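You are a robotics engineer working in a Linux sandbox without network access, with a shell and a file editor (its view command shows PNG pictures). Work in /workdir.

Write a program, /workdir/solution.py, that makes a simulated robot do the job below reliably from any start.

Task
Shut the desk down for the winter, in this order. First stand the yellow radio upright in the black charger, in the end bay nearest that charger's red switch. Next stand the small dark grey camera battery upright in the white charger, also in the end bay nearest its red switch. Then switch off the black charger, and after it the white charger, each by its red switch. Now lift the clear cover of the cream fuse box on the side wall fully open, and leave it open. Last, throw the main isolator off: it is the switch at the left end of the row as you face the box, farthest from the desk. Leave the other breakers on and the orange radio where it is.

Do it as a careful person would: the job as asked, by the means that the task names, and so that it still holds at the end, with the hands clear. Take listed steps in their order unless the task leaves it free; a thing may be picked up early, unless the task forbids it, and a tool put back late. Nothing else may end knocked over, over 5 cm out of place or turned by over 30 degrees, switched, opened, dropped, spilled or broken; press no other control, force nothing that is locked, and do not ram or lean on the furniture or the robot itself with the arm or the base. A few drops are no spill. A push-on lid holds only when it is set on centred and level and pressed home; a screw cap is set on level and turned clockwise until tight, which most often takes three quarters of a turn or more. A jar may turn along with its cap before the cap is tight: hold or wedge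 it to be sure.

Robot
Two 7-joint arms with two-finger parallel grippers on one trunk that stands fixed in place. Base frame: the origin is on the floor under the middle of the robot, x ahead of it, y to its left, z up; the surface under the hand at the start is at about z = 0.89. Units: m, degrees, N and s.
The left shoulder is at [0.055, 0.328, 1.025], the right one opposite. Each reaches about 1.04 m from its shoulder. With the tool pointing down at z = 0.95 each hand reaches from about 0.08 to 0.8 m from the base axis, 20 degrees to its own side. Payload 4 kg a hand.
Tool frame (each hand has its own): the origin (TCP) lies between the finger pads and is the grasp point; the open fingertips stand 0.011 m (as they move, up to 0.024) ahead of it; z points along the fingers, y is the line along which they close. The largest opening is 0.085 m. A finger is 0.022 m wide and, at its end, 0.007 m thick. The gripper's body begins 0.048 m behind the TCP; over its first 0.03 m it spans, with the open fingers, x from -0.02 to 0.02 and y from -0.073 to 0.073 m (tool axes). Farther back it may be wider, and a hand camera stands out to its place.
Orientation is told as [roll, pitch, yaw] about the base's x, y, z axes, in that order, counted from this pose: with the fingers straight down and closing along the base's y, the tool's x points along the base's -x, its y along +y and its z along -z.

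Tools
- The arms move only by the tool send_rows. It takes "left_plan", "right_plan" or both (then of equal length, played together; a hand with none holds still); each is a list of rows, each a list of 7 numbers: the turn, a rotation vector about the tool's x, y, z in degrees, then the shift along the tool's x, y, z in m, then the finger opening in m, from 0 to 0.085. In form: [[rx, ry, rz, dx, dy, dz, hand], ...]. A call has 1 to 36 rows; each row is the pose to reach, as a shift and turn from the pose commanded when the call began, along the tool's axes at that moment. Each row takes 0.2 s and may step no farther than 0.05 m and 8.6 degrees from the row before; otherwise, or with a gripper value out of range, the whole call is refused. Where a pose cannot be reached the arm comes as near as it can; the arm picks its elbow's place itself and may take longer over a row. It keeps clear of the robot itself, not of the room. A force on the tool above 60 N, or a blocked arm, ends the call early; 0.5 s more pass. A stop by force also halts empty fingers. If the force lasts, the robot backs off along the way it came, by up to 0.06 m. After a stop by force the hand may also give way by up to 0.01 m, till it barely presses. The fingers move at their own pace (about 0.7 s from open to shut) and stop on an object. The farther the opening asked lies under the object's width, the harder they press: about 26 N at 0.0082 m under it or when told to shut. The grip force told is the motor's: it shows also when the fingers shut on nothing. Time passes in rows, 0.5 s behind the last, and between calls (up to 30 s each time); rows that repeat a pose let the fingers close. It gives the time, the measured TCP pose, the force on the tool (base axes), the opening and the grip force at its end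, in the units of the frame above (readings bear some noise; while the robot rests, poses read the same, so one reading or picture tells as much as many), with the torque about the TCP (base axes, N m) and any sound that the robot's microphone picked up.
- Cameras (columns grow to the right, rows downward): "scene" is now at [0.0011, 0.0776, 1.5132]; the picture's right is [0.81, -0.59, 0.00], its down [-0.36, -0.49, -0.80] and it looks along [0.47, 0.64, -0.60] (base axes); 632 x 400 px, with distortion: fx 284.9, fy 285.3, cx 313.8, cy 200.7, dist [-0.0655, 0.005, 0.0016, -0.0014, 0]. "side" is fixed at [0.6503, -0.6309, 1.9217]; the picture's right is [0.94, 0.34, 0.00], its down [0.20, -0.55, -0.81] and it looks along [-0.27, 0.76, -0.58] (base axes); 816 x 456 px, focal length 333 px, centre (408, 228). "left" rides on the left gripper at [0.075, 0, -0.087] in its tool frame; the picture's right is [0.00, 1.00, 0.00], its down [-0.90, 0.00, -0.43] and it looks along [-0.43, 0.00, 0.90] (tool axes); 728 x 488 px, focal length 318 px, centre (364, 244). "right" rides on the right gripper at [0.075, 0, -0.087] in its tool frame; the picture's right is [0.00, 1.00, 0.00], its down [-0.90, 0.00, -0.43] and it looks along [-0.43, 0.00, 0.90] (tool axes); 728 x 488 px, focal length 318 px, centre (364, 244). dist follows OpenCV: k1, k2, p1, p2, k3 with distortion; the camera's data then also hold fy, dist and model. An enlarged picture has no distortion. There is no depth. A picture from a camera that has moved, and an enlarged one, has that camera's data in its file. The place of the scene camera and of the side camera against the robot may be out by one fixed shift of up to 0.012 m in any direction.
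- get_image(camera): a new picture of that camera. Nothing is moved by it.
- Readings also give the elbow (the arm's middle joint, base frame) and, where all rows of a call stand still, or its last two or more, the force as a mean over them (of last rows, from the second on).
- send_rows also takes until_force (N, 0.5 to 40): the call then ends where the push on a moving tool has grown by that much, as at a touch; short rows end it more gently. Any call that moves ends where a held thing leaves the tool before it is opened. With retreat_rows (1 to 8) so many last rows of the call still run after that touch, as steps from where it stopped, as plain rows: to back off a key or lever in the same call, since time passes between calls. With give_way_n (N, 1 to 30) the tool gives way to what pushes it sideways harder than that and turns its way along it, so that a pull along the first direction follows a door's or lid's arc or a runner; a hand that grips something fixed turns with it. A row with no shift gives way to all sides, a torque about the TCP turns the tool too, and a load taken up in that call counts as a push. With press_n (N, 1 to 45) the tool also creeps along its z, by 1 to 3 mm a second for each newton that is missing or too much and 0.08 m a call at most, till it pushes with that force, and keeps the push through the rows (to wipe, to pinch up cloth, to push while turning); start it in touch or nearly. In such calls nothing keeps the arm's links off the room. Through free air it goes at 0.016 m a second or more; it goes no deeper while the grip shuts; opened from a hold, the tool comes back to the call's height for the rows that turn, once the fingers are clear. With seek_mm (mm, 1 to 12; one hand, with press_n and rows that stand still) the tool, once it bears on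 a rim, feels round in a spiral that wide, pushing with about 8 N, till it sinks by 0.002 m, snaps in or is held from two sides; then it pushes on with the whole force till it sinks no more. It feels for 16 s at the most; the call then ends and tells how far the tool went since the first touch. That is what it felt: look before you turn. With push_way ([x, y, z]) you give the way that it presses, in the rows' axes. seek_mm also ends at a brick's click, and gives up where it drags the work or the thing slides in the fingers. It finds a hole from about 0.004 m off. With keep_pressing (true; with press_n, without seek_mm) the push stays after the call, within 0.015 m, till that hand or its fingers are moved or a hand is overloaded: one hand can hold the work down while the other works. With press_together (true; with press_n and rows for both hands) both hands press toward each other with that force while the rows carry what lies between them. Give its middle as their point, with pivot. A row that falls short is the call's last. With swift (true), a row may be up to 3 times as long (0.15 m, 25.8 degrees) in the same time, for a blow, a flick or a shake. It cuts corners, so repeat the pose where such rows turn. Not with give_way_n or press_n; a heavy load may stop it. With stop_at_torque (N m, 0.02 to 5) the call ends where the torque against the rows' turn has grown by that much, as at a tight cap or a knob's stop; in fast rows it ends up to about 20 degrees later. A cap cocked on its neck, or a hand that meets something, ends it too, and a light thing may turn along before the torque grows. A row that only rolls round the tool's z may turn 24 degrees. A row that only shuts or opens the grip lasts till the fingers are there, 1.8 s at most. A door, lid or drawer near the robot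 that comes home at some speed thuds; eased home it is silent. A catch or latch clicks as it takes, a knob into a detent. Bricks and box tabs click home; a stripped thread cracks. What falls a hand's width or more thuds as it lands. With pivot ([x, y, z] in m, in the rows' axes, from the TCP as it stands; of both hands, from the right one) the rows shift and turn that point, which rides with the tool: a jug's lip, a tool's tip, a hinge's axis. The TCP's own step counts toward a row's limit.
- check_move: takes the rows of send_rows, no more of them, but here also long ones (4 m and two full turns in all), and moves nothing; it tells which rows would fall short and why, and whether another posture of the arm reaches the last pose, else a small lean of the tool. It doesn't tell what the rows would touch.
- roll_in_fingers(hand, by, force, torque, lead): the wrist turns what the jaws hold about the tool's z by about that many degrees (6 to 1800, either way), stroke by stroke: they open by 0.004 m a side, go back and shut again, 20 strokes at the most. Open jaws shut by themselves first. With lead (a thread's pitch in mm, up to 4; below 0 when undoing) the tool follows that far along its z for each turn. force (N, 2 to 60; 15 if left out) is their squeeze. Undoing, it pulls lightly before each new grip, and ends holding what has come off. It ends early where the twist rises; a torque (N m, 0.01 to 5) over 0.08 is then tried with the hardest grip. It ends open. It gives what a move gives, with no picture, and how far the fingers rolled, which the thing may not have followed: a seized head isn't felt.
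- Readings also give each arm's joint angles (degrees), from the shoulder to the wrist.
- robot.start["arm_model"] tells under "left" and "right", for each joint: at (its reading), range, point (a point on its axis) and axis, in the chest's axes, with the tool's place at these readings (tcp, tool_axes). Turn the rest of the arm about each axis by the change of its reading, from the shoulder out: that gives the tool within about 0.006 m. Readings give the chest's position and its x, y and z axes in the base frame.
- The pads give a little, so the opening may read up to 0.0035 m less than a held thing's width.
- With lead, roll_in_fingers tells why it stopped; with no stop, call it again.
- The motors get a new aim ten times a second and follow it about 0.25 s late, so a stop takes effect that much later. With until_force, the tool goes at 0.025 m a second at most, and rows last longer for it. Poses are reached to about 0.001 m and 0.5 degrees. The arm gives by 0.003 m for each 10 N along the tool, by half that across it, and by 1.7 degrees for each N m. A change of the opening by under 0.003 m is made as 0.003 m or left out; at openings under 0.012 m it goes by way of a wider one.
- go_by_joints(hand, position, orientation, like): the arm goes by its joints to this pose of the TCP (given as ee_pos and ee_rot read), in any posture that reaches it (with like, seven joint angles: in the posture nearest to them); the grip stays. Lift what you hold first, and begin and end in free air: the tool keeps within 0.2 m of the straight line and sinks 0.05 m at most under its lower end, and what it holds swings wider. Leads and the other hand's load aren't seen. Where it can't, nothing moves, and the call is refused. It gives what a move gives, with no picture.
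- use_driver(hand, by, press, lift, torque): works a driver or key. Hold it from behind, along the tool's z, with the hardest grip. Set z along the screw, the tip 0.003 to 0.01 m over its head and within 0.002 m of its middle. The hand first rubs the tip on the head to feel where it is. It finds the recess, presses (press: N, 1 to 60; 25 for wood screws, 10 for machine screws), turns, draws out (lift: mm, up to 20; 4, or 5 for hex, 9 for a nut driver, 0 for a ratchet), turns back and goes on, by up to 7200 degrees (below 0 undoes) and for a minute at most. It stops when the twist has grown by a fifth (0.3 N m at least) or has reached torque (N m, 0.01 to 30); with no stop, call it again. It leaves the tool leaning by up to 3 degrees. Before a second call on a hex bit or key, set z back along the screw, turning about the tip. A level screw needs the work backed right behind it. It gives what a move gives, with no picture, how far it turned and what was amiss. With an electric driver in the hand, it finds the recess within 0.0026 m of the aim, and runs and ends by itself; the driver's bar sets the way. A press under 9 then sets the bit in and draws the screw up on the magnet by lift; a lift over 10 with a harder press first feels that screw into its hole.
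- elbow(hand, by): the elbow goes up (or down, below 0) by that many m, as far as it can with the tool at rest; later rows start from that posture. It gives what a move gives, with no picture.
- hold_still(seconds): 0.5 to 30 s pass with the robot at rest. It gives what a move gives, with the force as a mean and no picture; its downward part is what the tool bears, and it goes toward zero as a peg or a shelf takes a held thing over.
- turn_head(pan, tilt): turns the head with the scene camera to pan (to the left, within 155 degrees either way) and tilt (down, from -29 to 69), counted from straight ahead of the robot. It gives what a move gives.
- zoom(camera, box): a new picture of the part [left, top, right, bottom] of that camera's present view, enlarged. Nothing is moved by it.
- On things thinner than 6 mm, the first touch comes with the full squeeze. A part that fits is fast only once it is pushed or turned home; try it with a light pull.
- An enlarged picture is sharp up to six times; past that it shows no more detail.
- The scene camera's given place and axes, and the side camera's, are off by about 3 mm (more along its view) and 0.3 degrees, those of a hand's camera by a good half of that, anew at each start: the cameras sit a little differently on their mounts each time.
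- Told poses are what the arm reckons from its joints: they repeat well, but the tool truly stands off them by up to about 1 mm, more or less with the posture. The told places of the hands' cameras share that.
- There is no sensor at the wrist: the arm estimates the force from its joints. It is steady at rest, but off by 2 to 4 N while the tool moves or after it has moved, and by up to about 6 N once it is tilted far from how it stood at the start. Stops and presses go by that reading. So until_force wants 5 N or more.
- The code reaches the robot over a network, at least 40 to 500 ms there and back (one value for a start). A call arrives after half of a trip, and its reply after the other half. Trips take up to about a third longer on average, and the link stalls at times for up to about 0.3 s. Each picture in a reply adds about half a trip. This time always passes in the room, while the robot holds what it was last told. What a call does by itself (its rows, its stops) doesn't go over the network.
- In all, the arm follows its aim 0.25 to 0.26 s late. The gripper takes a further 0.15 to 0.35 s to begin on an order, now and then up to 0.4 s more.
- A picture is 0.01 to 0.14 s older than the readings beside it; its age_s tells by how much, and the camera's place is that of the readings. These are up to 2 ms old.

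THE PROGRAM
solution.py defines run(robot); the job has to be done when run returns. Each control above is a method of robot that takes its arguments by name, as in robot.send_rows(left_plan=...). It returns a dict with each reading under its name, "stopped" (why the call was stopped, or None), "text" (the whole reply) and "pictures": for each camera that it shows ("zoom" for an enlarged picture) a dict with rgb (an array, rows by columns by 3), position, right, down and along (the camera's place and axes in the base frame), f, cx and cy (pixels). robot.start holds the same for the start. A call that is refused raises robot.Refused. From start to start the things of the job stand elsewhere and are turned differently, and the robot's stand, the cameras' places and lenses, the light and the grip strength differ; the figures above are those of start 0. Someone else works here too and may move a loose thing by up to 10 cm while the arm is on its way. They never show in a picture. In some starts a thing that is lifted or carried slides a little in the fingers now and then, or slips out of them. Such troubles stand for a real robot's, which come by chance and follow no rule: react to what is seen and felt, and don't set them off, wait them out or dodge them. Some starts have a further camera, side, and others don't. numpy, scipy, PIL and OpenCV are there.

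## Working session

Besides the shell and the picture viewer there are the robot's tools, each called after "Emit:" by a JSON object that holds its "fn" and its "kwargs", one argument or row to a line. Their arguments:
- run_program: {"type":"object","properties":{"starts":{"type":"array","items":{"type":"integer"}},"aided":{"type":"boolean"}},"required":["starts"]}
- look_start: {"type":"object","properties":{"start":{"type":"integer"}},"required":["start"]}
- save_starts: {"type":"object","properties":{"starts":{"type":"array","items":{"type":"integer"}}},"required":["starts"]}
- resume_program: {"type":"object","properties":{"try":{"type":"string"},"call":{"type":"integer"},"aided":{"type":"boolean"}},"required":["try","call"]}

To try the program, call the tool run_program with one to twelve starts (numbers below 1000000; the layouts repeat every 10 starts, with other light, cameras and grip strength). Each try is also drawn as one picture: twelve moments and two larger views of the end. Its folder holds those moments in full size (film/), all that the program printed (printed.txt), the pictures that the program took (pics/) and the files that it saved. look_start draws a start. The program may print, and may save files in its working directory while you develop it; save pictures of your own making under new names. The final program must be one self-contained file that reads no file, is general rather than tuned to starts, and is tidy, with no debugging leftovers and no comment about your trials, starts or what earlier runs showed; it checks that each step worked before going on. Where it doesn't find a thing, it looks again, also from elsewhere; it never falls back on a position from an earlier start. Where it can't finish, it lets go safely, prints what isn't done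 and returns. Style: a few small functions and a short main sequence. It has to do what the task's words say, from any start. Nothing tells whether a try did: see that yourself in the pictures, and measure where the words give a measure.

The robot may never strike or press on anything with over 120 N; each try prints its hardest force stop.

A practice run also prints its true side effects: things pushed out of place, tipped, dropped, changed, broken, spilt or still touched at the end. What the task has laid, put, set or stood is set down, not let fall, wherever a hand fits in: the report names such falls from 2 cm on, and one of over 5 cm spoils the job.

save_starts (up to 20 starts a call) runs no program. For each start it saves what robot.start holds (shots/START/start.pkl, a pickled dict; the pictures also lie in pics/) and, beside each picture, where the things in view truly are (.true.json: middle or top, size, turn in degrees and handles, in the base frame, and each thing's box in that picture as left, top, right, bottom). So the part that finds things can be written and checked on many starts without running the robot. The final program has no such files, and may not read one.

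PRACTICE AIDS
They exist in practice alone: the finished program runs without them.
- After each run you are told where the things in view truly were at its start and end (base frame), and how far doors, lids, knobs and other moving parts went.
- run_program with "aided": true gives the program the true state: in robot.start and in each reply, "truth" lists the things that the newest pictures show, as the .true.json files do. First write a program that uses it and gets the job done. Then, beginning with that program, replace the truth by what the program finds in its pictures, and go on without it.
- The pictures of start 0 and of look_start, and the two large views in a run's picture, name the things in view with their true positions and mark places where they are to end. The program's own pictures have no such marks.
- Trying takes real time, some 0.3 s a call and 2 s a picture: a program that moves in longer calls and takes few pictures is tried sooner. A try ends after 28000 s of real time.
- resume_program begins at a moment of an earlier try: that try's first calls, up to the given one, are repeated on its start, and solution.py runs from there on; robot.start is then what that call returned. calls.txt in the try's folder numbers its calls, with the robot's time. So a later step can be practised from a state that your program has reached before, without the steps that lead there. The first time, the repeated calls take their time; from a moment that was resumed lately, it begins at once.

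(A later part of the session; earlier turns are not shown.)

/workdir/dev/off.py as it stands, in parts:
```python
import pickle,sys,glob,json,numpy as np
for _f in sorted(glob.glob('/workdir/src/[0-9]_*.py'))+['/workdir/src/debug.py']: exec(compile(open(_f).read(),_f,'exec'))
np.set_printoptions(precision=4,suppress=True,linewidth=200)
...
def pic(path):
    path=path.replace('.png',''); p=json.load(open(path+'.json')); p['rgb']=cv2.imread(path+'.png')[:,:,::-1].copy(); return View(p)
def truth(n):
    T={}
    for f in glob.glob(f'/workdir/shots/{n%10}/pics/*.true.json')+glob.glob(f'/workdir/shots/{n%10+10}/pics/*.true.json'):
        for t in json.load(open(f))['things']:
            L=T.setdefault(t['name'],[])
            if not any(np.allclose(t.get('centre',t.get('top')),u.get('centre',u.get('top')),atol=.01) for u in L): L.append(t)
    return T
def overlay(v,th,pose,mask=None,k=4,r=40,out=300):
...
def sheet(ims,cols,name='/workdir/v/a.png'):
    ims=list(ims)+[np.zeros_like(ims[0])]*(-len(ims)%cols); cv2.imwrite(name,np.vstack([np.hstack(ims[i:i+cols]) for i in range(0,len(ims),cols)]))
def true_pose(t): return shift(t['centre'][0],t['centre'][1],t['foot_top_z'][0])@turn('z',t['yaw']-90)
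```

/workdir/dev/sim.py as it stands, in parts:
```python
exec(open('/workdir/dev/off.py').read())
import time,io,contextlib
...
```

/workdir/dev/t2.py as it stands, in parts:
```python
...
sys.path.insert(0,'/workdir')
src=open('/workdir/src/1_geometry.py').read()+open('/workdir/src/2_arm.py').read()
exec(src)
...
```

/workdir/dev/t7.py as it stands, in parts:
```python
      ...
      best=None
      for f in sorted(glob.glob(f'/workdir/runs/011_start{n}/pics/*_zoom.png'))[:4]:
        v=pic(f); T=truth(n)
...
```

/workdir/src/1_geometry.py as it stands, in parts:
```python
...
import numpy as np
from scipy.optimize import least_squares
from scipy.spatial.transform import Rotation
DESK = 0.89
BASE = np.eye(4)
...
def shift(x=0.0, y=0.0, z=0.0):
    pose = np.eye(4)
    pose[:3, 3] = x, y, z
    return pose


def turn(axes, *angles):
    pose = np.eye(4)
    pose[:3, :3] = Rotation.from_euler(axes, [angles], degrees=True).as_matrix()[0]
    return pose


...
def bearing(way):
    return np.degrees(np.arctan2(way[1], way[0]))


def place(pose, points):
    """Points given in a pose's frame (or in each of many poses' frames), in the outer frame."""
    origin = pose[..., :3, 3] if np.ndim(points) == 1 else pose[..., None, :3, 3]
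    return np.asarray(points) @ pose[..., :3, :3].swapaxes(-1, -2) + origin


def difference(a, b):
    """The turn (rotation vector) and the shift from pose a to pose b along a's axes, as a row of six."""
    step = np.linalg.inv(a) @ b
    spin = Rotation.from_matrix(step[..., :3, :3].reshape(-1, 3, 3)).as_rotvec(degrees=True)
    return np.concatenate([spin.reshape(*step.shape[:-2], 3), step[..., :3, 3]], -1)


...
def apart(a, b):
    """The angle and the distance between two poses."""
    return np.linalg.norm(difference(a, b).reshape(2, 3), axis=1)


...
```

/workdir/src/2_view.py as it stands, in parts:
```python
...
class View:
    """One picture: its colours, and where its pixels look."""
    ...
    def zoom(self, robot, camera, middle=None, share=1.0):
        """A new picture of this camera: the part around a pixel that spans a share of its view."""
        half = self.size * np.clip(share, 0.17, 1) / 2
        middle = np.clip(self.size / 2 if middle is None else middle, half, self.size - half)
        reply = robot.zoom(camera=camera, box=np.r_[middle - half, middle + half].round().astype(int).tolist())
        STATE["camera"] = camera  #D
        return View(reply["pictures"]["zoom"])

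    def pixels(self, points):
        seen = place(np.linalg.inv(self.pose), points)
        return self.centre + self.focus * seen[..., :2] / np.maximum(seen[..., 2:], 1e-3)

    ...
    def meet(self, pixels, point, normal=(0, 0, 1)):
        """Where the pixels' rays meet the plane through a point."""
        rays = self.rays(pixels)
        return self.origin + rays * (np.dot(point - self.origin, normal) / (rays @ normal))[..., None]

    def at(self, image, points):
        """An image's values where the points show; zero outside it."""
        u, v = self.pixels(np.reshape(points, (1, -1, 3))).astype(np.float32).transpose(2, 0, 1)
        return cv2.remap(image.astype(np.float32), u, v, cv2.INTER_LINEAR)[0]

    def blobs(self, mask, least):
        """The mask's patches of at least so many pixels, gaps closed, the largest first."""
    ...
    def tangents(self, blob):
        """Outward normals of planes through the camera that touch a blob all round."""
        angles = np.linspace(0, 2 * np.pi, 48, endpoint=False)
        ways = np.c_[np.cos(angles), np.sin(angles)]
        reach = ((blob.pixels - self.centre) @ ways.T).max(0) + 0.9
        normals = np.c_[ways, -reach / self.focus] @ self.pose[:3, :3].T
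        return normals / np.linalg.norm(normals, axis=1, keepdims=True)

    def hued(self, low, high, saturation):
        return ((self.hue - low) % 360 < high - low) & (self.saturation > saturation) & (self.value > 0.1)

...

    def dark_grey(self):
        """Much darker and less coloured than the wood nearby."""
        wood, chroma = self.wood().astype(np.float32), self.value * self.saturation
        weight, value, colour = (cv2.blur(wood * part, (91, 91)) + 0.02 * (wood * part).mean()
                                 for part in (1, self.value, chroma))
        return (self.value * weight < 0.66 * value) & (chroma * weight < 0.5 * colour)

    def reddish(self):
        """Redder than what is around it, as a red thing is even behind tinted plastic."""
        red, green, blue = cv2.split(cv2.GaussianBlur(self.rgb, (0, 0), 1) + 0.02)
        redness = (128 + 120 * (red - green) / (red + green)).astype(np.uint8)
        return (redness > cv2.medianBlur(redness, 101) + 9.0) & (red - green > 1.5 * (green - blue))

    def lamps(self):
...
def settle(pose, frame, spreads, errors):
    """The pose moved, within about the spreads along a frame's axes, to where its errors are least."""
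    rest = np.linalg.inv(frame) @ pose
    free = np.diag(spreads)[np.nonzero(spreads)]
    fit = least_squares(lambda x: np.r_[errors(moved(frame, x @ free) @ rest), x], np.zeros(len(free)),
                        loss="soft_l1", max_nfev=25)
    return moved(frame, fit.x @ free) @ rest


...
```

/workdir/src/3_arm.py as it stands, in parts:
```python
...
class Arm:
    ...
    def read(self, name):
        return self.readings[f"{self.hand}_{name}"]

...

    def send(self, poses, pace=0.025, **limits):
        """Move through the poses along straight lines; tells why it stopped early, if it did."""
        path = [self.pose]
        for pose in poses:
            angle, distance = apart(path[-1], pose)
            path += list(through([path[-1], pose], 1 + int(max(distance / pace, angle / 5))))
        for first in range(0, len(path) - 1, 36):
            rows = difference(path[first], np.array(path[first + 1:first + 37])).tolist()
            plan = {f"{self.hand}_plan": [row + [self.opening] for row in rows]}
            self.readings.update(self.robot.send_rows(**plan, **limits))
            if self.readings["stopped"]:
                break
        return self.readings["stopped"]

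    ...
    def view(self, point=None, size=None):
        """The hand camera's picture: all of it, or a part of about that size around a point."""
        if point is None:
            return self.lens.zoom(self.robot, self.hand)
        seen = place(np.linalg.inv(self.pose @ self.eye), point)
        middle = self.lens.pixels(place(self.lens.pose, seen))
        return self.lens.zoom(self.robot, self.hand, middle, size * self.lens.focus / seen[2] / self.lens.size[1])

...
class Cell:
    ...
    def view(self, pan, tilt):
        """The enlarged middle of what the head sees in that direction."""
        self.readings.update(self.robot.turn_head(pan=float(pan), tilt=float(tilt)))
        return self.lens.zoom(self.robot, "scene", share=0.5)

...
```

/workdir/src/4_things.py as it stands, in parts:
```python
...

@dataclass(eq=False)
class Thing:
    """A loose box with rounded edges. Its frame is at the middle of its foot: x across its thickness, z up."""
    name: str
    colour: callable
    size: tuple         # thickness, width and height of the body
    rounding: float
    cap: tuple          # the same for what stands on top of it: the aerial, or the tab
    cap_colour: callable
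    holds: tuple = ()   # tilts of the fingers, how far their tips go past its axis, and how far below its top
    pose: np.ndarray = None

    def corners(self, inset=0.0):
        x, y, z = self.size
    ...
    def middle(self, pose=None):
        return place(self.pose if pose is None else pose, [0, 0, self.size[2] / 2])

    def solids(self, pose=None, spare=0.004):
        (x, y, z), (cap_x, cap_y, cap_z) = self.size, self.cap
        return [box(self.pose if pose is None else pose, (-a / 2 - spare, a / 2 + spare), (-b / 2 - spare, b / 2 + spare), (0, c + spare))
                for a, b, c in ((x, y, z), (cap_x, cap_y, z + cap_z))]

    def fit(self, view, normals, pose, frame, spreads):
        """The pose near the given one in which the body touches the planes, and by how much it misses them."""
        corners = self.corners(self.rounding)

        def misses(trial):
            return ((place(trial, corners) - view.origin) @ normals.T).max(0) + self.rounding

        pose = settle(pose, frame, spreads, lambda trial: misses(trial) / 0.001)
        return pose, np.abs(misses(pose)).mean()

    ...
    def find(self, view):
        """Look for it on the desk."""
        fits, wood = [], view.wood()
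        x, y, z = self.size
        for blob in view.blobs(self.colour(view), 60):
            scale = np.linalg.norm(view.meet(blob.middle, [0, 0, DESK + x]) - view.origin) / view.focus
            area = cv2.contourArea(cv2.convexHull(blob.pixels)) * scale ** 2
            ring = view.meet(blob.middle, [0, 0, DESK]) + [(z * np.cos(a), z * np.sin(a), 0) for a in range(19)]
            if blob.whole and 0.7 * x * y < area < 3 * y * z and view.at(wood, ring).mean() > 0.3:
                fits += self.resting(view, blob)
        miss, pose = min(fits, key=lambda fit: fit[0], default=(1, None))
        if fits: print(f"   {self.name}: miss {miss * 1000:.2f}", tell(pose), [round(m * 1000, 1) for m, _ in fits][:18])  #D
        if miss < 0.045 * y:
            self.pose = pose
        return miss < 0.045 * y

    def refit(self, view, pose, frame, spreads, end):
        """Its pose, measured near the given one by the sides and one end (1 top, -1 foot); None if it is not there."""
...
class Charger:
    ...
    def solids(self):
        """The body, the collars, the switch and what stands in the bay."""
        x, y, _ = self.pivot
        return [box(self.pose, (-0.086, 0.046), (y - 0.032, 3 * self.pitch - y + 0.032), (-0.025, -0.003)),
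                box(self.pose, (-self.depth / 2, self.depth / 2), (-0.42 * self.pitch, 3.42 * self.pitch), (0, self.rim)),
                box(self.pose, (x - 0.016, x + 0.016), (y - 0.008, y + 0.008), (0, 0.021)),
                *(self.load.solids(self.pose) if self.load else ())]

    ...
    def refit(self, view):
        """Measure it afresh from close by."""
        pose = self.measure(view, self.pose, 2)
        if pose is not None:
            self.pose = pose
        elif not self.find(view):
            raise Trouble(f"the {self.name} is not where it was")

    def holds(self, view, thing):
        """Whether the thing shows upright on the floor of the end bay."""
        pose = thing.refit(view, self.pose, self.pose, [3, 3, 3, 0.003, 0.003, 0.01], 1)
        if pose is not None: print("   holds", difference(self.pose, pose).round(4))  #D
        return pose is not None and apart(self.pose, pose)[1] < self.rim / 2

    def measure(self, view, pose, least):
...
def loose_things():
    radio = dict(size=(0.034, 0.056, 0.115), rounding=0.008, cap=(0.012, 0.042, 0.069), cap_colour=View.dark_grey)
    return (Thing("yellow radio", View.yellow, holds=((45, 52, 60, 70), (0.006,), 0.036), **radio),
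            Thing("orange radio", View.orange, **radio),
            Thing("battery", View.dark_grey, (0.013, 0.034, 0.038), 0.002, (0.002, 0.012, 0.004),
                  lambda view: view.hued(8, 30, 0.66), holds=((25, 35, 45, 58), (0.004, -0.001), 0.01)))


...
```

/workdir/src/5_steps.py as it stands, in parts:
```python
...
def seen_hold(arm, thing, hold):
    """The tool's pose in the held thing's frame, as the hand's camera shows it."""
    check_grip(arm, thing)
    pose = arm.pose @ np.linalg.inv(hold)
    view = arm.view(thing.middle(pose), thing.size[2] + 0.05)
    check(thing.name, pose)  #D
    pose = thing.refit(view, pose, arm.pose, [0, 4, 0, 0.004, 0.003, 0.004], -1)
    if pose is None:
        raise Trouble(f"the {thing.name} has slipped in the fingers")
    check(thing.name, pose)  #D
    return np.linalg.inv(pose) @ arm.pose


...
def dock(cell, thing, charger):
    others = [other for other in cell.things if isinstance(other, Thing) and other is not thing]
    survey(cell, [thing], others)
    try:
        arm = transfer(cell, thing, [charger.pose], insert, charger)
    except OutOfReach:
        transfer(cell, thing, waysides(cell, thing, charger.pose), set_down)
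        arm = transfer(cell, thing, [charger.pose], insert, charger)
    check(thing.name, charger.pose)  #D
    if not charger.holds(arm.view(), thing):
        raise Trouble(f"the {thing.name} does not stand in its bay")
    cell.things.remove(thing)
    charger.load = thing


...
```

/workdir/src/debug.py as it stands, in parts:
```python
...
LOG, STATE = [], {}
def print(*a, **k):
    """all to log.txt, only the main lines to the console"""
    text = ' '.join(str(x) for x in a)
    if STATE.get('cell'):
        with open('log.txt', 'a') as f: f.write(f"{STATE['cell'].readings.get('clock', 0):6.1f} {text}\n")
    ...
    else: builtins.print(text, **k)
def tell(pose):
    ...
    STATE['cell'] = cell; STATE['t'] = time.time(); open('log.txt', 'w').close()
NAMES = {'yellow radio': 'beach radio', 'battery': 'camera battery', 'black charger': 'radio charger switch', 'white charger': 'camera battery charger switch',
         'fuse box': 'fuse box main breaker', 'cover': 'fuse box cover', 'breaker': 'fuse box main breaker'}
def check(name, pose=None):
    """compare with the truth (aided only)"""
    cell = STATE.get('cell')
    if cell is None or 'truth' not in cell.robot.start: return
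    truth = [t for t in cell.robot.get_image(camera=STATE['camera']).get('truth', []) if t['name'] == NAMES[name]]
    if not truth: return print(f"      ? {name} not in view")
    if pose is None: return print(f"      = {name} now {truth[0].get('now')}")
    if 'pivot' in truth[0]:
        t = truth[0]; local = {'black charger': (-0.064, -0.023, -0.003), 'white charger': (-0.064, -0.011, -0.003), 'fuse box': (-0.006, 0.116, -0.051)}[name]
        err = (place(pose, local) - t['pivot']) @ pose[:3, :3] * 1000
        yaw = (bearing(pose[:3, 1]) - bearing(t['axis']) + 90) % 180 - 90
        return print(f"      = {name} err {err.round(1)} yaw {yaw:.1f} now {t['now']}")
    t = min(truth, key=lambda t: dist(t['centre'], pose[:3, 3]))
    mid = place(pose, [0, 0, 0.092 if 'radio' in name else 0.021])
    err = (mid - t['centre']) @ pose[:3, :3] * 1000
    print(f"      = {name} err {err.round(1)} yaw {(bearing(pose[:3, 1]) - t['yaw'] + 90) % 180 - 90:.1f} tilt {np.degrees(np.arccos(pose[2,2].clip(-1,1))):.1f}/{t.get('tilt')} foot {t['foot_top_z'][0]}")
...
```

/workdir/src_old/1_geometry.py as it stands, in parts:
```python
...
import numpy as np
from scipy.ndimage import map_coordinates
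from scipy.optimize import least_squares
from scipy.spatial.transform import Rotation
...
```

```bash
cd /workdir; cut -c1-150 runs/012_start40/log.txt | head -90; ls runs/012_start40/pics | grep png | tr '\n' ' '
```

```text
   0.0    plan left e0 cost 1.3 own 0.0/0.0 of 8
   4.3    plan right e0 cost 2.4 own 0.0/0.0 of 8
  11.0    white charger: 3 lamps, err 1.6 [0.6254 0.2666 0.9138] yaw -90.4 tilt 0.0
  11.0    white charger: 3 lamps, err 1.6 [0.6258 0.3286 0.9138] yaw -90.4 tilt 0.0
  11.0    white charger: 3 lamps, err 1.7 [0.6876 0.1422 0.9138] yaw 89.6 tilt 0.0
  11.0    white charger: 3 lamps, err 1.7 [0.6871 0.0802 0.9138] yaw 89.6 tilt 0.0
  26.0    black charger: 3 lamps, err 1.5 [0.6843 0.5281 0.9143] yaw 89.4 tilt 0.0
  26.0    black charger: 4 lamps, err 1.6 [0.6862 0.4454 0.9123] yaw 89.5 tilt 0.0
  26.0 Done: find the chargers.
  27.9    battery: miss 0.56 [0.2711 0.1954 0.8900] yaw 109.4 tilt 0.0 [np.float64(0.6), np.float64(0.6), np.float64(0.6), np.float64(2.8), np.float64
  29.7    yellow radio: miss 0.97 [0.4249 0.3094 0.8900] yaw -134.0 tilt 0.0 [np.float64(1.0), np.float64(1.0), np.float64(1.0), np.float64(6.7), np.f
  38.5    orange radio: miss 0.93 [0.4671 0.5183 0.8900] yaw -99.5 tilt 0.0 [np.float64(0.9), np.float64(0.9), np.float64(0.9), np.float64(7.6), np.fl
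  38.5    plan left e0 cost 4.5 own 2.5/2.4 of 24
  44.6    yellow radio: miss 0.37 [0.4366 0.3080 0.8900] yaw -130.9 tilt 0.0 [np.float64(0.4), np.float64(0.4), np.float64(0.4), np.float64(26.1), np.
  44.6       = yellow radio err [-1.2 -1.   0. ] yaw 0.1 tilt 0.0/0 foot 0.89
  46.7    yellow radio: miss 0.51 [0.4369 0.3079 0.8900] yaw 49.8 tilt 0.0 [np.float64(0.5), np.float64(0.5), np.float64(0.5), np.float64(30.3), np.fl
  46.7       = yellow radio err [-1.6 -1.1  0. ] yaw 0.8 tilt 0.0/0 foot 0.89
  54.0       = yellow radio err [-1.7  0.3 -0.4] yaw -0.5 tilt 0.4/0 foot 0.954
  54.0    refit yellow radio: miss 0.13
  54.0       = yellow radio err [-1.4  0.2  0.6] yaw -0.5 tilt 0.4/0 foot 0.954
  54.0    black charger: 2 lamps, err 0.3 [0.7009 0.4429 0.9156] yaw 90.6 tilt 0.0
  54.0       = black charger err [ 3.1 -0.7  0.6] yaw 0.6 now 50.0
  59.8    seated 0.4 F [1.9, -2.3, -2.4]
  63.8       = yellow radio err [ 0.9 -0.1  0.6] yaw -0.4 tilt 0.0/0 foot 0.915
  63.8    refit yellow radio: miss 0.17
  63.8    holds [ 6.51e-02  4.49e-02 -6.05e-01  2.00e-04 -0.00e+00 -1.00e-03]
  63.8 Done: stand the yellow radio in the black charger.
  63.8    plan left e0 cost 1.5 own 0.0/0.0 of 8
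  71.7    battery: miss 0.66 [0.2700 0.1948 0.8900] yaw 108.1 tilt 0.0 [np.float64(0.7), np.float64(0.7), np.float64(0.7), np.float64(3.2), np.float64
  73.6    orange radio: miss 1.02 [0.4670 0.5180 0.8900] yaw -100.7 tilt 0.0 [np.float64(1.0), np.float64(1.0), np.float64(1.0), np.float64(7.6), np.f
  73.6    plan left e0 cost 6.2 own 3.3/3.3 of 72
  92.7    battery: miss 1.49 [0.2798 0.1903 0.8900] yaw -74.0 tilt 0.0 [np.float64(1.5), np.float64(1.5), np.float64(1.5), np.float64(4.1), np.float64
  92.7       = battery err [ 1.8 -0.2  0. ] yaw -3.0 tilt 0.0/0 foot 0.89
  94.7    battery: miss 1.36 [0.2797 0.1901 0.8900] yaw -71.1 tilt 0.0 [np.float64(1.4), np.float64(1.4), np.float64(1.4), np.float64(5.5), np.float64
  94.7       = battery err [ 1.6 -0.5  0. ] yaw -0.1 tilt 0.0/0 foot 0.89
 103.4       = battery err [ 1.5 -0.9  0.5] yaw -0.4 tilt 0.0/0 foot 0.954
 103.4    refit battery: miss 1.33
 124.0 Trouble: the battery has slipped in the fingers.
 124.0    plan left e0 cost 1.2 own 0.0/0.0 of 8
 135.8    battery: miss 0.51 [0.2728 0.1948 0.8900] yaw 108.2 tilt 0.0 [np.float64(0.5), np.float64(0.5), np.float64(0.5), np.float64(3.4), np.float64
 137.7    orange radio: miss 0.96 [0.4669 0.5183 0.8900] yaw -99.2 tilt 0.0 [np.float64(1.0), np.float64(1.0), np.float64(1.0), np.float64(7.6), np.fl
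 137.7    plan left e0 cost 5.9 own 3.3/3.3 of 72
 152.1    battery: miss 1.50 [0.2825 0.1900 0.8900] yaw -74.1 tilt 0.0 [np.float64(1.5), np.float64(1.5), np.float64(1.5), np.float64(4.1), np.float64
 152.1       = battery err [ 1.5 -0.4  0. ] yaw -3.1 tilt 0.0/0 foot 0.89
 154.1    battery: miss 1.32 [0.2828 0.1898 0.8900] yaw -71.0 tilt 0.0 [np.float64(1.3), np.float64(1.3), np.float64(1.3), np.float64(5.4), np.float64
 154.1       = battery err [ 1.6 -0.7  0. ] yaw 0.0 tilt 0.0/0 foot 0.89
 162.6       = battery err [ 1.7 -0.5 -0.7] yaw -0.2 tilt 0.4/0 foot 0.954
 162.6    refit battery: miss 1.83
 183.7 Trouble: the battery has slipped in the fingers.
 183.7    plan left e0 cost 1.2 own 0.0/0.0 of 8
 193.4    battery: miss 0.51 [0.2737 0.1947 0.8900] yaw 107.9 tilt 0.0 [np.float64(0.5), np.float64(0.5), np.float64(0.5), np.float64(3.3), np.float64
 195.1    orange radio: miss 0.98 [0.4668 0.5182 0.8900] yaw -100.5 tilt 0.0 [np.float64(1.0), np.float64(1.0), np.float64(1.0), np.float64(7.6), np.f
 195.1    plan left e0 cost 5.9 own 3.3/3.3 of 72
 206.6    battery: miss 1.39 [0.2833 0.1903 0.8900] yaw -74.0 tilt 0.0 [np.float64(1.4), np.float64(1.4), np.float64(1.4), np.float64(3.8), np.float64
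 206.6       = battery err [ 1.3 -0.1  0. ] yaw -3.0 tilt 0.0/0 foot 0.89
 208.5    battery: miss 1.44 [0.2835 0.1901 0.8900] yaw -70.6 tilt 0.0 [np.float64(1.4), np.float64(1.4), np.float64(1.4), np.float64(5.6), np.float64
 208.5       = battery err [ 1.5 -0.4  0. ] yaw 0.4 tilt 0.0/0 foot 0.89
 216.8       = battery err [ 3.1 -0.8  0.3] yaw 0.6 tilt 0.3/0 foot 0.954
 216.8    refit battery: miss 1.26
 237.9 Trouble: the battery has slipped in the fingers.
 237.9    plan left e0 cost 1.2 own 0.0/0.0 of 8
 246.1    battery: miss 0.54 [0.2730 0.1936 0.8900] yaw 108.9 tilt 0.0 [np.float64(0.5), np.float64(0.5), np.float64(0.5), np.float64(3.3), np.float64
 248.2    orange radio: miss 0.99 [0.4670 0.5182 0.8900] yaw -100.6 tilt 0.0 [np.float64(1.0), np.float64(1.0), np.float64(1.0), np.float64(7.5), np.f
 248.2    plan left e0 cost 5.9 own 3.3/3.3 of 72
 258.7    battery: miss 1.37 [0.2829 0.1893 0.8900] yaw -73.3 tilt 0.0 [np.float64(1.4), np.float64(1.4), np.float64(1.4), np.float64(3.8), np.float64
 258.7       = battery err [ 1.9 -0.2  0. ] yaw -2.3 tilt 0.0/0 foot 0.89
 260.8    battery: miss 1.48 [0.2823 0.1892 0.8900] yaw -70.5 tilt 0.0 [np.float64(1.5), np.float64(1.5), np.float64(1.5), np.float64(5.6), np.float64
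 260.8       = battery err [ 1.3 -0.2  0. ] yaw 0.5 tilt 0.0/0 foot 0.89
 269.2       = battery err [ 2.2 -1.3  0.4] yaw -0.2 tilt 0.3/1 foot 0.953
 269.2    refit battery: miss 1.26
 290.0 Trouble: the battery has slipped in the fingers.
 290.0    plan left e0 cost 1.1 own 0.0/0.0 of 8
 298.4    battery: miss 0.52 [0.2731 0.1937 0.8900] yaw 109.0 tilt 0.0 [np.float64(0.5), np.float64(0.5), np.float64(0.5), np.float64(3.3), np.float64
 300.5    orange radio: miss 1.01 [0.4667 0.5180 0.8900] yaw -99.6 tilt 0.0 [np.float64(1.0), np.float64(1.0), np.float64(1.0), np.float64(7.6), np.fl
 300.5    plan left e0 cost 6.0 own 3.3/3.3 of 72
 311.1    battery: miss 1.37 [0.2830 0.1891 0.8900] yaw 107.4 tilt 0.0 [np.float64(1.4), np.float64(1.4), np.float64(1.4), np.float64(3.7), np.float64
 311.1       = battery err [ 2.  -0.5  0. ] yaw -2.6 tilt 0.0/0 foot 0.89
 313.1    battery: miss 1.42 [0.2824 0.1890 0.8900] yaw 110.4 tilt 0.0 [np.float64(1.4), np.float64(1.4), np.float64(1.4), np.float64(5.4), np.float64
 313.1       = battery err [ 1.3 -0.5  0. ] yaw 0.4 tilt 0.0/0 foot 0.89
 325.8 Trouble: stopped in row 16 (left hand): the held thing left the tool; the commanded pose is now the measured one.
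 325.8 Not done: stand the battery in the white charger.
 325.8 Not done: switch off the black charger.
 325.8 Not done: switch off the white charger.
 325.8 Not done: open the fuse box.
 325.8 Not done: throw the main isolator off.
 325.8 end real 710
000_left.png 000_right.png 000_scene.png 000_side.png 005_zoom.png 007_zoom.png 009_zoom.png 012_zoom.png 014_zoom.png 016_zoom.png 019_zoom.png 021_zoom.png 023_zoom.png 026_zoom.png 028_zoom.png 030_zoom.png 032_zoom.png 035_zoom.png 037_zoom.png 040_zoom.png 043_zoom.png 044_left.png 046_zoom.png 047_left.png 052_zoom.png 053_left.png 054_left.png 055_zoom.png 056_left.png 063_left.png 064_zoom.png 068_zoom.png 070_zoom.png 077_zoom.png 078_left.png 080_zoom.png 081_left.png 086_zoom.png 087_left.png 097_zoom.png 099_zoom.png 105_zoom.png 106_left.png 108_zoom.png 109_left.png 114_zoom.png 115_left.png 124_zoom.png 126_zoom.png 130_zoom.png 131_left.png 133_zoom.png 134_left.png 138_zoom.png 139_left.png 148_zoom.png 150_zoom.png 154_zoom.png 155_left.png 157_zoom.png 158_left.png 162_zoom.png 163_left.png 171_zoom.png 174_zoom.png 177_zoom.png 178_left.png 180_zoom.png 181_left.png 
```

View /workdir/runs/012_start40/film.png

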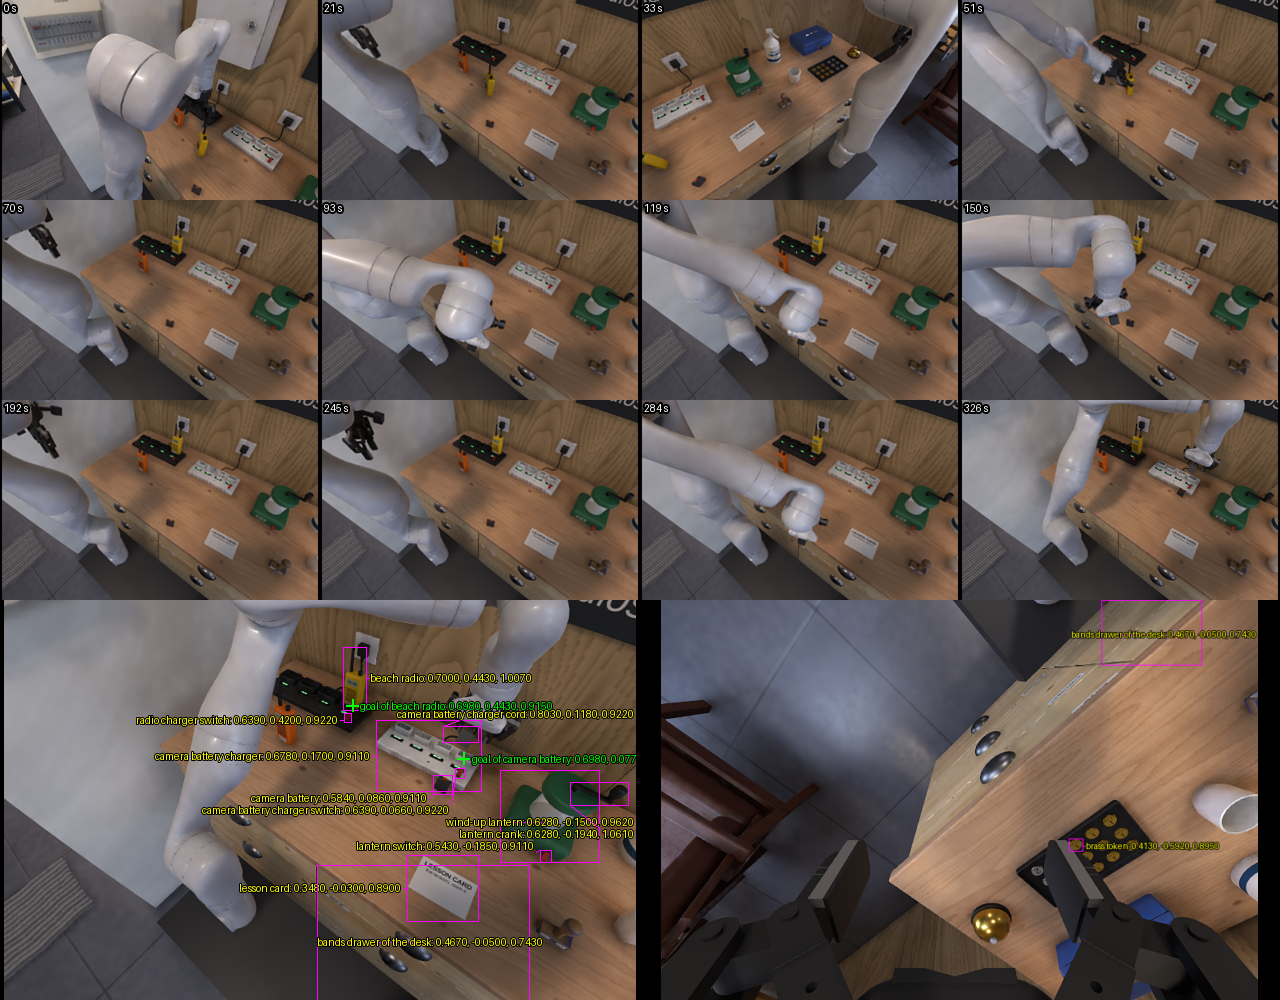

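```bash
cd /workdir; cat > dev/masks.py <<'EOF'
exec(open('/workdir/dev/off.py').read())
# usage: masks.py method cols scale files...
m,cols,k=sys.argv[1],int(sys.argv[2]),float(sys.argv[3]); ims=[]
for f in sys.argv[4:]:
    v=pic(f); im=(np.clip(v.rgb[:,:,::-1]*1.3,0,1)*255).astype(np.uint8).copy()
    cv2.drawContours(im,cv2.findContours(getattr(v,m)().astype(np.uint8),cv2.RETR_LIST,cv2.CHAIN_APPROX_NONE)[0],-1,(0,255,0) if m!='lamps' else (0,0,255),1)
    im=cv2.resize(im,(int(728*k),int(488*k)),interpolation=cv2.INTER_AREA); cv2.putText(im,f.split('start')[-1].replace('/pics',''),(3,12),0,.4,(0,255,255)); ims.append(im)
sheet(ims,cols)
EOF
P=runs/012_start40/pics; python3 dev/masks.py dark_grey 3 0.7 $P/0{77,80,86,43,52,55}_zoom.png $P/087_left.png $P/114_zoom.png $P/064_zoom.png
```

```text
(no output)
```

View /workdir/v/a.png

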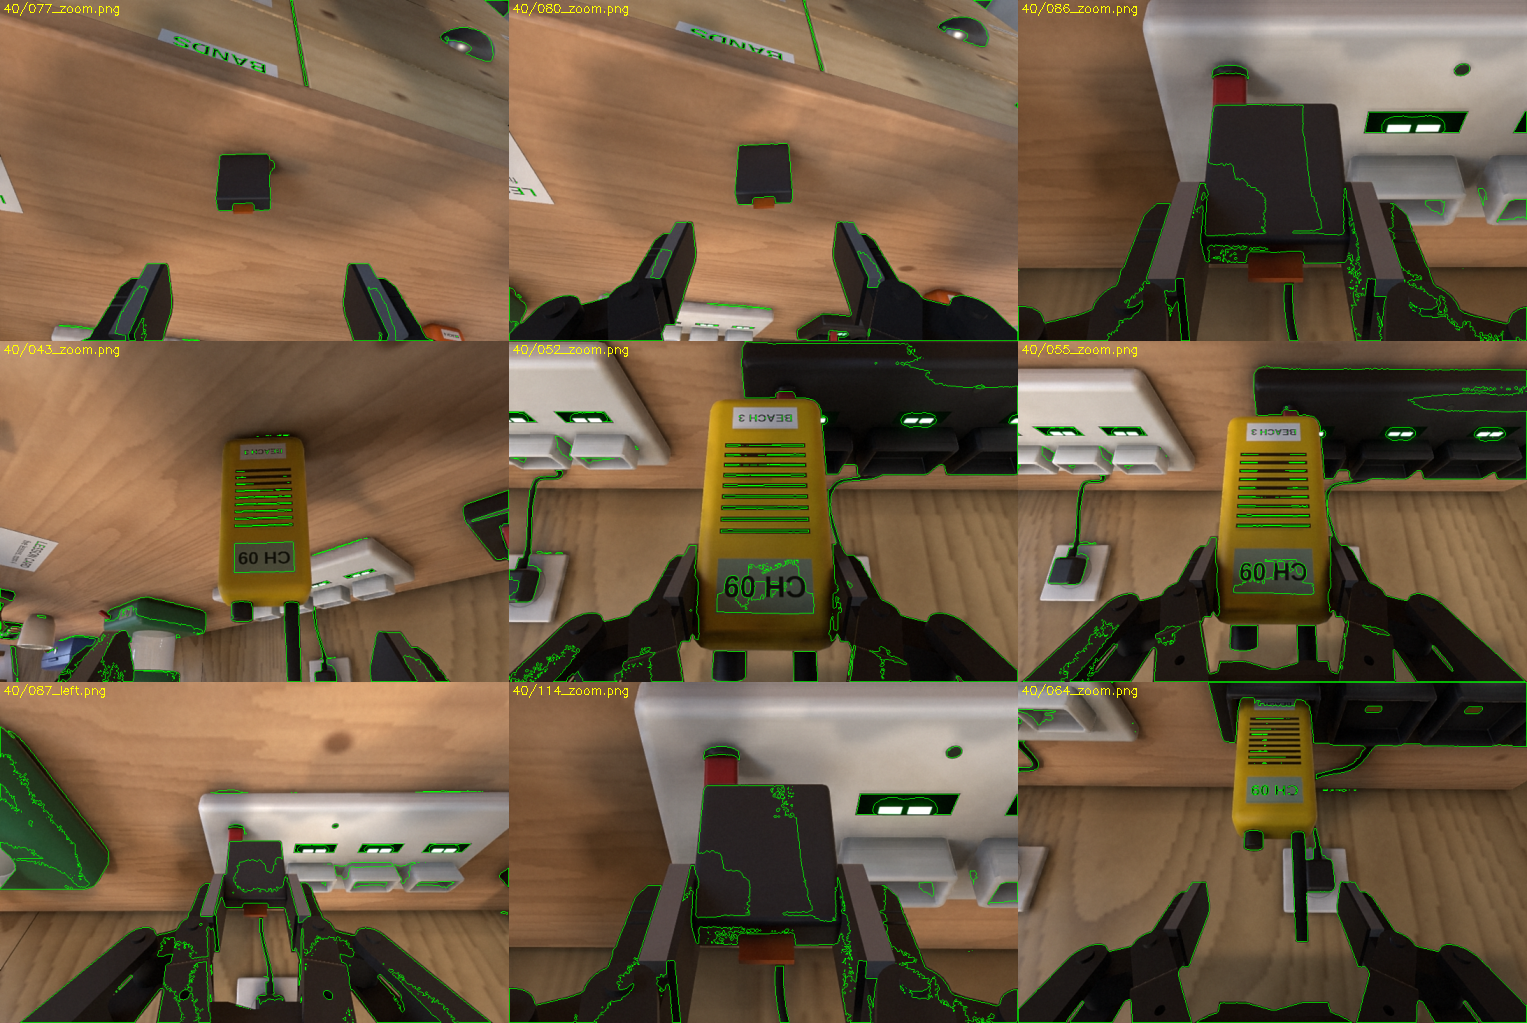

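```bash
cd /workdir; python3 - <<'EOF'
p='/workdir/src/4_things.py'; s=open(p).read()
i=s.index('    def fit(self, view, normals'); j=s.index('@dataclass(eq=False)\nclass Charger')
s=s[:i]+'''    def outline(self, view, pose):
        """Points on the body's outline as the camera sees it, and the outward normals there."""
        corners, points, normals = place(pose, self.corners(self.rounding)), [], []
        for a, b in ((a, a + bit) for a in range(8) for bit in (1, 2, 4) if not a & bit):
            normal = np.cross(corners[a] - view.origin, corners[b] - view.origin)
            normal *= np.sign(normal @ (view.origin - self.middle(pose))) / np.linalg.norm(normal)
            if ((corners - view.origin) @ normal).max() < 1e-9:
                count = int(40 * dist(corners[a], corners[b]) / sum(self.size)) + 2
                points += list(np.linspace(corners[a], corners[b], count) + self.rounding * normal)
                normals += [normal] * count
        return np.array(points), np.array(normals)

    def trace(self, view, pose, frame, spreads, reach):
        """The pose near the given one that fits the edges in the picture, and the share of the outline that they bear out."""
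        tone, pixel = self.tone(view), dist(view.origin, self.middle(pose)) / view.focus
        for span in (max(reach, 3 * pixel), max(reach / 2, 3 * pixel), 3 * pixel):
            points, normals = self.outline(view, pose)
            offsets = np.arange(-span, span, pixel / 3)
            inner, outer = (view.at(tone, points[:, None] + (offsets + side)[:, None] * normals[:, None])
                            for side in (-1.5 * pixel, 1.5 * pixel))
            falls = (inner - outer) * (outer > 0)
            sharp = falls.max(1) > 0.12
            edges, own = points + normals * offsets[falls.argmax(1), None], place(np.linalg.inv(pose), points)

            def misses(trial):
                return ((place(trial, own) - edges) * normals).sum(1)

            pose = settle(pose, frame, spreads, lambda trial: sharp * misses(trial) / (span / 4))
        return pose, np.mean(sharp & (np.abs(misses(pose)) < 0.8 * pixel + 0.0003))

    def capped(self, view, pose):
        """How much of the cap's colour shows where the cap is in that pose."""
        spots = [[(0, y, self.size[2] + z) for z in self.cap[2] * np.linspace(0.3, 0.8, 6)]
                 for y in self.cap[1] * np.linspace(-0.4, 0.4, 5)]
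        return view.at(self.cap_colour(view), place(pose, spots)).mean(1).max()

    def resting(self, view, blob):
        """For each way of resting on the desk, the pose that fits a blob best, if any does."""
        (x, y, z), normals, corners = self.size, view.tangents(blob), self.corners(self.rounding)

        def misses(trial):
            return (((place(trial, corners) - view.origin) @ normals.T).max(0) + self.rounding) / 0.001

        for attitude, level in ((BASE, z / 2), (turn("y", 90), x / 2), (turn("x", 90), y / 2)):
            frame = shift(*view.meet(blob.middle, [0, 0, DESK + level]))
            guesses = (frame @ turn("z", azimuth) @ attitude @ shift(z=-z / 2) for azimuth in (0, 60, 120))
            pose = min((settle(guess, frame, [0, 0, 60, 0.05, 0.05, 0], misses) for guess in guesses),
                       key=lambda trial: np.abs(misses(trial)).sum())
            flipped = pose @ shift(z=z) @ np.linalg.inv(attitude) @ turn("z", 180) @ attitude
            if np.abs(misses(pose)).mean() < 100 * y:
                yield pose if attitude is BASE else max(pose, flipped, key=lambda trial: self.capped(view, trial))

    def find(self, view):
        """Look for it on the desk."""
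        (x, y, z), wood, fits = self.size, view.wood(), []
        for blob in view.blobs(self.colour(view), 60):
            spot = view.meet(blob.middle, [0, 0, DESK])
            area = cv2.contourArea(cv2.convexHull(blob.pixels)) * (dist(spot, view.origin) / view.focus) ** 2
            ring = spot + [(y * np.cos(a), y * np.sin(a), 0) for a in range(19)]
            if blob.whole and 0.7 * x * y < area < 5 * y * z and view.at(wood, ring).mean() > 0.25:
                for pose in self.resting(view, blob):
                    fits.append(self.trace(view, pose, shift(*self.middle(pose)), [0, 0, 10, 0.005, 0.005, 0], 0.004))
        pose, share = max(fits, key=lambda fit: fit[1], default=(None, 0))
        if fits: print(f"   {self.name}: share {share:.2f}", tell(pose), [round(float(m), 2) for _, m in fits][:18])  #D
        if share > 0.55:
            self.pose = pose
        return share > 0.55


'''+s[j:]
s=s.replace('''    colour: callable
''','''    colour: callable    # of a view: its mask
    tone: callable      # of a view: an image that falls off at its edges
''')
s=s.replace('''        pose = thing.refit(view, self.pose, self.pose, [3, 3, 3, 0.003, 0.003, 0.01], 1)
        if pose is not None: print("   holds", difference(self.pose, pose).round(4))  #D
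        return pose is not None and apart(self.pose, pose)[1] < self.rim / 2
''','''        record("holds", thing.name, self.pose)  #D
        pose, share = thing.trace(view, self.pose, self.pose, [3, 3, 3, 0.003, 0.003, 0.004], 0.006)
        print(f"   holds {share:.2f}", difference(self.pose, pose).round(4).tolist())  #D
        return share > 0.35 and apart(self.pose, pose)[1] < self.rim / 2
''')
s=s.replace('View.yellow, holds','View.yellow, View.vividness, holds').replace('View.orange, **radio','View.orange, View.vividness, **radio').replace('View.dark_grey, (0.013','View.dark_grey, View.darkness, (0.013')
s=s.replace('''        """Look for it on the desk."""
''','''        """Look for it on the desk."""
        record("find", self.name, self.pose)  #D
''')
s=s.replace('''        """Measure it afresh from close by."""
''','''        """Measure it afresh from close by."""
        record("refit", self.name, self.pose)  #D
''')
s=s.replace('''    def solids(self, pose=None''','''    def solids(self, pose=None''')
open(p,'w').write(s)

p='/workdir/src/2_view.py'; s=open(p).read()
s=s.replace('''        u, v = self.pixels(np.reshape(points, (1, -1, 3))).astype(np.float32).transpose(2, 0, 1)
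        return cv2.remap(image.astype(np.float32), u, v, cv2.INTER_LINEAR)[0]
''','''        return map_coordinates(image.astype(np.float32), np.moveaxis(self.pixels(points), -1, 0)[::-1], order=1)
''')
s=s.replace('''        STATE["camera"] = camera  #D''','''        noted(reply)  #D''')
i=s.index('    def dark_grey'); j=s.index('    def reddish')
s=s[:i]+'''    def dark_grey(self):
        """Darker and less coloured than the wood."""
        wood = self.wood() & (self.value > np.median(self.value) / 2)
        value, saturation = (part[wood].mean() if wood.any() else 0 for part in (self.value, self.saturation))
        return (self.value < 0.62 * value) & ~self.hued(5, 60, 0.62 * saturation)

    def darkness(self):
        return 1 - np.log(self.value + 0.03)

    def vividness(self):
        return 1 + 1.5 * self.value * self.saturation / (self.value + 0.1)

'''+s[j:]
s=s.replace('loss="soft_l1"','loss="soft_l1"')
open(p,'w').write(s)
p='/workdir/src/1_geometry.py'; s=open(p).read()
s=s.replace('from scipy.optimize','from scipy.ndimage import map_coordinates\nfrom scipy.optimize')
open(p,'w').write(s)

p='/workdir/src/5_steps.py'; s=open(p).read()
s=s.replace('''    pose = thing.refit(view, pose, arm.pose, [0, 4, 0, 0.004, 0.003, 0.004], -1)
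    if pose is None:
''','''    record("held", thing.name, pose, arm.pose)  #D
    pose, share = thing.trace(view, pose, arm.pose, [0, 3, 0, 0.003, 0.002, 0.003], 0.007)
    print(f"   held {share:.2f}")  #D
    if share < 0.35:
''')
s=s.replace('''    check(thing.name, charger.pose)  #D
    if not charger.holds''','''    if not charger.holds''')
open(p,'w').write(s)
p='/workdir/src/debug.py'; s=open(p).read()
s=s.replace("truth = [t for t in cell.robot.get_image(camera=STATE['camera']).get('truth', []) if","truth = [t for t in STATE['truth'] if")
s+='''def noted(reply):
    STATE['truth'] = reply.get('truth') or []; STATE['n'] = STATE.get('n', -1) + 1
def record(kind, name, *data):
    if STATE.get('cell'):
        LOG.append((STATE['n'], kind, name, data, STATE['truth']))
        with open('record.pkl', 'wb') as f: pickle.dump(LOG, f)
'''
open(p,'w').write(s)
p='/workdir/src/3_arm.py'; s=open(p).read()
s=s.replace("pace=0.025","pace=0.035").replace("angle / 5)","angle / 7)")
open(p,'w').write(s)
EOF
cat > dev/t5.py <<'EOF'
exec(open('/workdir/dev/off.py').read())
import time,io,contextlib
for n in range(30,40):
    T=truth(n); things=loose_things(); line=f'{n}'
    for f in sorted(glob.glob(f'/workdir/runs/011_start{n}/pics/*_zoom.png'))[:4]:
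        v=pic(f); line+='\n  '
        for th,name in zip(things,('beach radio','beach radio','camera battery')):
            buf=io.StringIO()
            with contextlib.redirect_stdout(buf): ok=th.find(v)
            sh=buf.getvalue().strip().split('[')[-1][:-1] if buf.getvalue() else ''
            if ok:
                t=min(T[name],key=lambda t:np.linalg.norm(np.array(t.get('centre',t.get('top')))[:2]-th.pose[:2,3])); d=(th.pose[:2,3]-np.array(t.get('centre',t.get('top')))[:2])*1000
                line+=f" | {th.name[:3]} {d[0]:.0f},{d[1]:.0f} y{(bearing(th.pose[:3,1])-t['yaw']+90)%180-90:.0f}{' LIE' if th.pose[2,2]<.5 else ''} {sh}"
            elif sh: line+=f" | ({th.name[:3]} {sh})"
    print(line.replace(', ',' '))
EOF
time python3 dev/t5.py
```

```text
30
   | yel 4,5 y-7 0.64 0.31 0.51 | ora 3,7 y1 0.77 0.57 0.43
   | yel 1,5 y-3 0.63 0.3 0.37 | ora -0,6 y1 0.8 0.51 0.4
   | yel -0,4 y-3 0.61 0.31 0.37 | bat 1,7 y2 0.89 0.59 0.55 0.6
   | yel 3,2 y-9 0.64 0.27 0.46 | ora 3,6 y1 0.8 | bat 3,8 y1 0.59 0.66 0.8 0.24
31
   | yel 13,1 y8 0.66 0.61 | ora 186,-108 y57 0.81 | bat 14,-2 y-0 0.81 0.64 0.7
   | bat 12,-6 y-1 0.81 0.79 0.65
  
   | (bat 0.24 0.33 0.45)
32
   | yel -8,-2 y-1 0.94 0.39 0.34
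   | yel -5,-1 y-0 0.96 0.39 0.34 | ora 6,177 y-12 0.73
   | bat -413,251 y88 LIE 0.44 0.57
  
33
   | yel 6,-5 y-2 0.86 | ora 6,-6 y2 0.74
   | yel 3,-5 y-4 0.87 | ora 3,-6 y1 0.86
   | (bat 0.46 0.34 0.41)
   | bat 8,-6 y1 0.35 0.96 0.83
34
  
   | ora -10,-4 y1 0.83 0.51 0.39
   | yel -9,-2 y2 0.84 0.47 0.37 | bat -376,54 y9 LIE 0.54 0.68
   | yel -8,-1 y3 0.84 0.44 0.31
35
   | yel 2,-0 y-0 0.94 0.14 0.34 | ora 90,183 y-71 0.86 | bat 3,3 y1 0.82 0.81
   | yel 0,-1 y1 0.94 0.41 0.33 | ora 88,182 y-72 0.81 | bat 21,10 y5 LIE 0.61 0.65
   | bat -1,1 y6 0.61 0.59
   | yel 1,-1 y0 0.93 0.46 0.34 | bat 3,1 y1 0.85 0.8
36
   | yel -2,-3 y0 0.86 0.39 0.37 | ora -0,-4 y2 0.76 | bat -6,-2 y-13 LIE 0.82 0.84 0.67
   | yel -3,-4 y0 0.84 0.4 0.36 | ora -2,-4 y2 0.84 | bat -2,-4 y-4 0.85 0.81 0.72
   | yel -2,-4 y-0 0.86 0.43 0.39 | bat -1,-4 y-6 0.46 0.9 0.78 0.7 0.38
   | yel -2,-2 y0 0.89 0.39 0.34 | bat -0,-3 y-6 0.29 0.43 0.9 0.76 0.7 0.29
37
   | yel -10,0 y-0 0.93 0.2 0.31 | ora -10,2 y2 0.73 | bat -7,-1 y1 0.94 0.87
   | yel -7,3 y-4 0.9 0.34 0.24 | ora -8,4 y0 0.76 | bat -5,2 y1 0.85 0.78
   | yel -4,2 y-1 0.94 0.51 0.3 | bat -2,-0 y1 0.26 0.53 0.39 0.41 0.9 0.71
   | yel -7,0 y-0 0.94 0.46 0.34 | bat -5,-2 y1 0.45 0.36 0.35 0.88 0.78
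38
  
   | yel -6,-2 y0 0.93 0.47 0.36 | ora 67,246 y-75 0.79 0.33
   | yel -5,-4 y0 0.91 0.47 0.34 | (bat 0.29 0.35)
   | yel -1,-2 y1 0.93 0.43 0.34 | (bat 0.26)
39
   | yel -0,-3 y-1 0.91 0.41 0.34 | ora 2,-3 y7 0.71
   | yel -0,-5 y-1 0.87 0.36 0.3
   | (bat 0.25 0.27 0.34)
   | (bat 0.25 0.43 0.35)
real	0m13.682s
user	0m13.579s
sys	0m0.180s
```

```bash
cd /workdir; cat > dev/t9.py <<'EOF'
exec(open('/workdir/dev/off.py').read())
ims=[]; bat=loose_things()[2]
for n in range(30,40):
    T=truth(n)
    if 'camera battery' not in T: continue
    p=true_pose(T['camera battery'][0]); k=0
    for f in sorted(glob.glob(f'/workdir/runs/011_start{n}/pics/*_zoom.png'))[:4]:
        v=pic(f); c=v.pixels(bat.middle(p))
        if (c>30).all() and (c<v.size-30).all() and k<2:
            k+=1; im=overlay(v,bat,p,bat.colour(v),r=36,out=230); cv2.putText(im,f'{n}',(5,15),0,.5,(255,255,255)); ims.append(im)
            wood=v.wood()&(v.value>np.median(v.value)/2); d=np.argwhere(v.value[int(c[1])-14:int(c[1])+14,int(c[0])-14:int(c[0])+14]<.55*v.value[wood].mean())+[int(c[1])-14,int(c[0])-14]
            if len(d): print(n,'wood v,s',v.value[wood].mean().round(2),v.saturation[wood].mean().round(2),'bat h,s,v',[np.percentile(a[d[:,0],d[:,1]],(20,50,80)).round(2).tolist() for a in((v.hue+180)%360-180,v.saturation,v.value)])
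sheet(ims,7)
# size from close-ups
P='/workdir/runs/012_start40/pics/'; p=shift(.278,.19,.89)@turn('z',19)
ims=[overlay(pic(P+f),bat,p,None,r=60,out=480) for f in('077_zoom','080_zoom')]; sheet(ims,2,'/workdir/v/b.png')
EOF
python3 dev/t9.py
```

```text
30 wood v,s 0.4 0.46 bat h,s,v [[-10.6, 1.24, 13.37], [0.12, 0.16, 0.26], [0.13, 0.14, 0.15]]
30 wood v,s 0.37 0.46 bat h,s,v [[-15.17, 0.8, 11.98], [0.12, 0.16, 0.25], [0.14, 0.14, 0.15]]
31 wood v,s 0.43 0.47 bat h,s,v [[-123.48, -104.48, 15.5], [0.08, 0.12, 0.21], [0.13, 0.16, 0.2]]
32 wood v,s 0.49 0.44 bat h,s,v [[-83.01, -8.84, 14.82], [0.09, 0.12, 0.34], [0.17, 0.19, 0.22]]
33 wood v,s 0.38 0.51 bat h,s,v [[15.13, 20.35, 24.04], [0.18, 0.27, 0.45], [0.12, 0.13, 0.16]]
33 wood v,s 0.37 0.51 bat h,s,v [[14.18, 19.5, 23.57], [0.2, 0.28, 0.47], [0.13, 0.14, 0.16]]
34 wood v,s 0.44 0.49 bat h,s,v [[28.96, 33.65, 37.46], [0.18, 0.41, 0.75], [0.12, 0.14, 0.17]]
34 wood v,s 0.45 0.47 bat h,s,v [[29.87, 57.25, 67.08], [0.28, 0.34, 0.67], [0.2, 0.22, 0.24]]
35 wood v,s 0.38 0.36 bat h,s,v [[-130.36, -106.66, 18.78], [0.08, 0.12, 0.18], [0.13, 0.14, 0.19]]
35 wood v,s 0.4 0.34 bat h,s,v [[-130.46, -111.73, 12.7], [0.08, 0.12, 0.18], [0.13, 0.14, 0.17]]
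36 wood v,s 0.39 0.43 bat h,s,v [[-59.71, -18.95, 12.82], [0.1, 0.13, 0.28], [0.09, 0.11, 0.13]]
36 wood v,s 0.38 0.43 bat h,s,v [[-81.71, -36.27, 1.26], [0.1, 0.12, 0.18], [0.1, 0.11, 0.13]]
37 wood v,s 0.49 0.42 bat h,s,v [[-71.82, -1.36, 14.44], [0.1, 0.14, 0.29], [0.17, 0.18, 0.22]]
37 wood v,s 0.47 0.43 bat h,s,v [[-72.87, 3.4, 17.88], [0.1, 0.16, 0.31], [0.17, 0.19, 0.22]]
38 wood v,s 0.42 0.48 bat h,s,v [[-6.38, 16.14, 22.44], [0.15, 0.21, 0.43], [0.15, 0.16, 0.19]]
38 wood v,s 0.43 0.48 bat h,s,v [[-3.46, 18.07, 22.66], [0.12, 0.23, 0.36], [0.15, 0.16, 0.19]]
39 wood v,s 0.41 0.49 bat h,s,v [[-16.35, 0.77, 16.16], [0.14, 0.18, 0.35], [0.13, 0.14, 0.17]]
```

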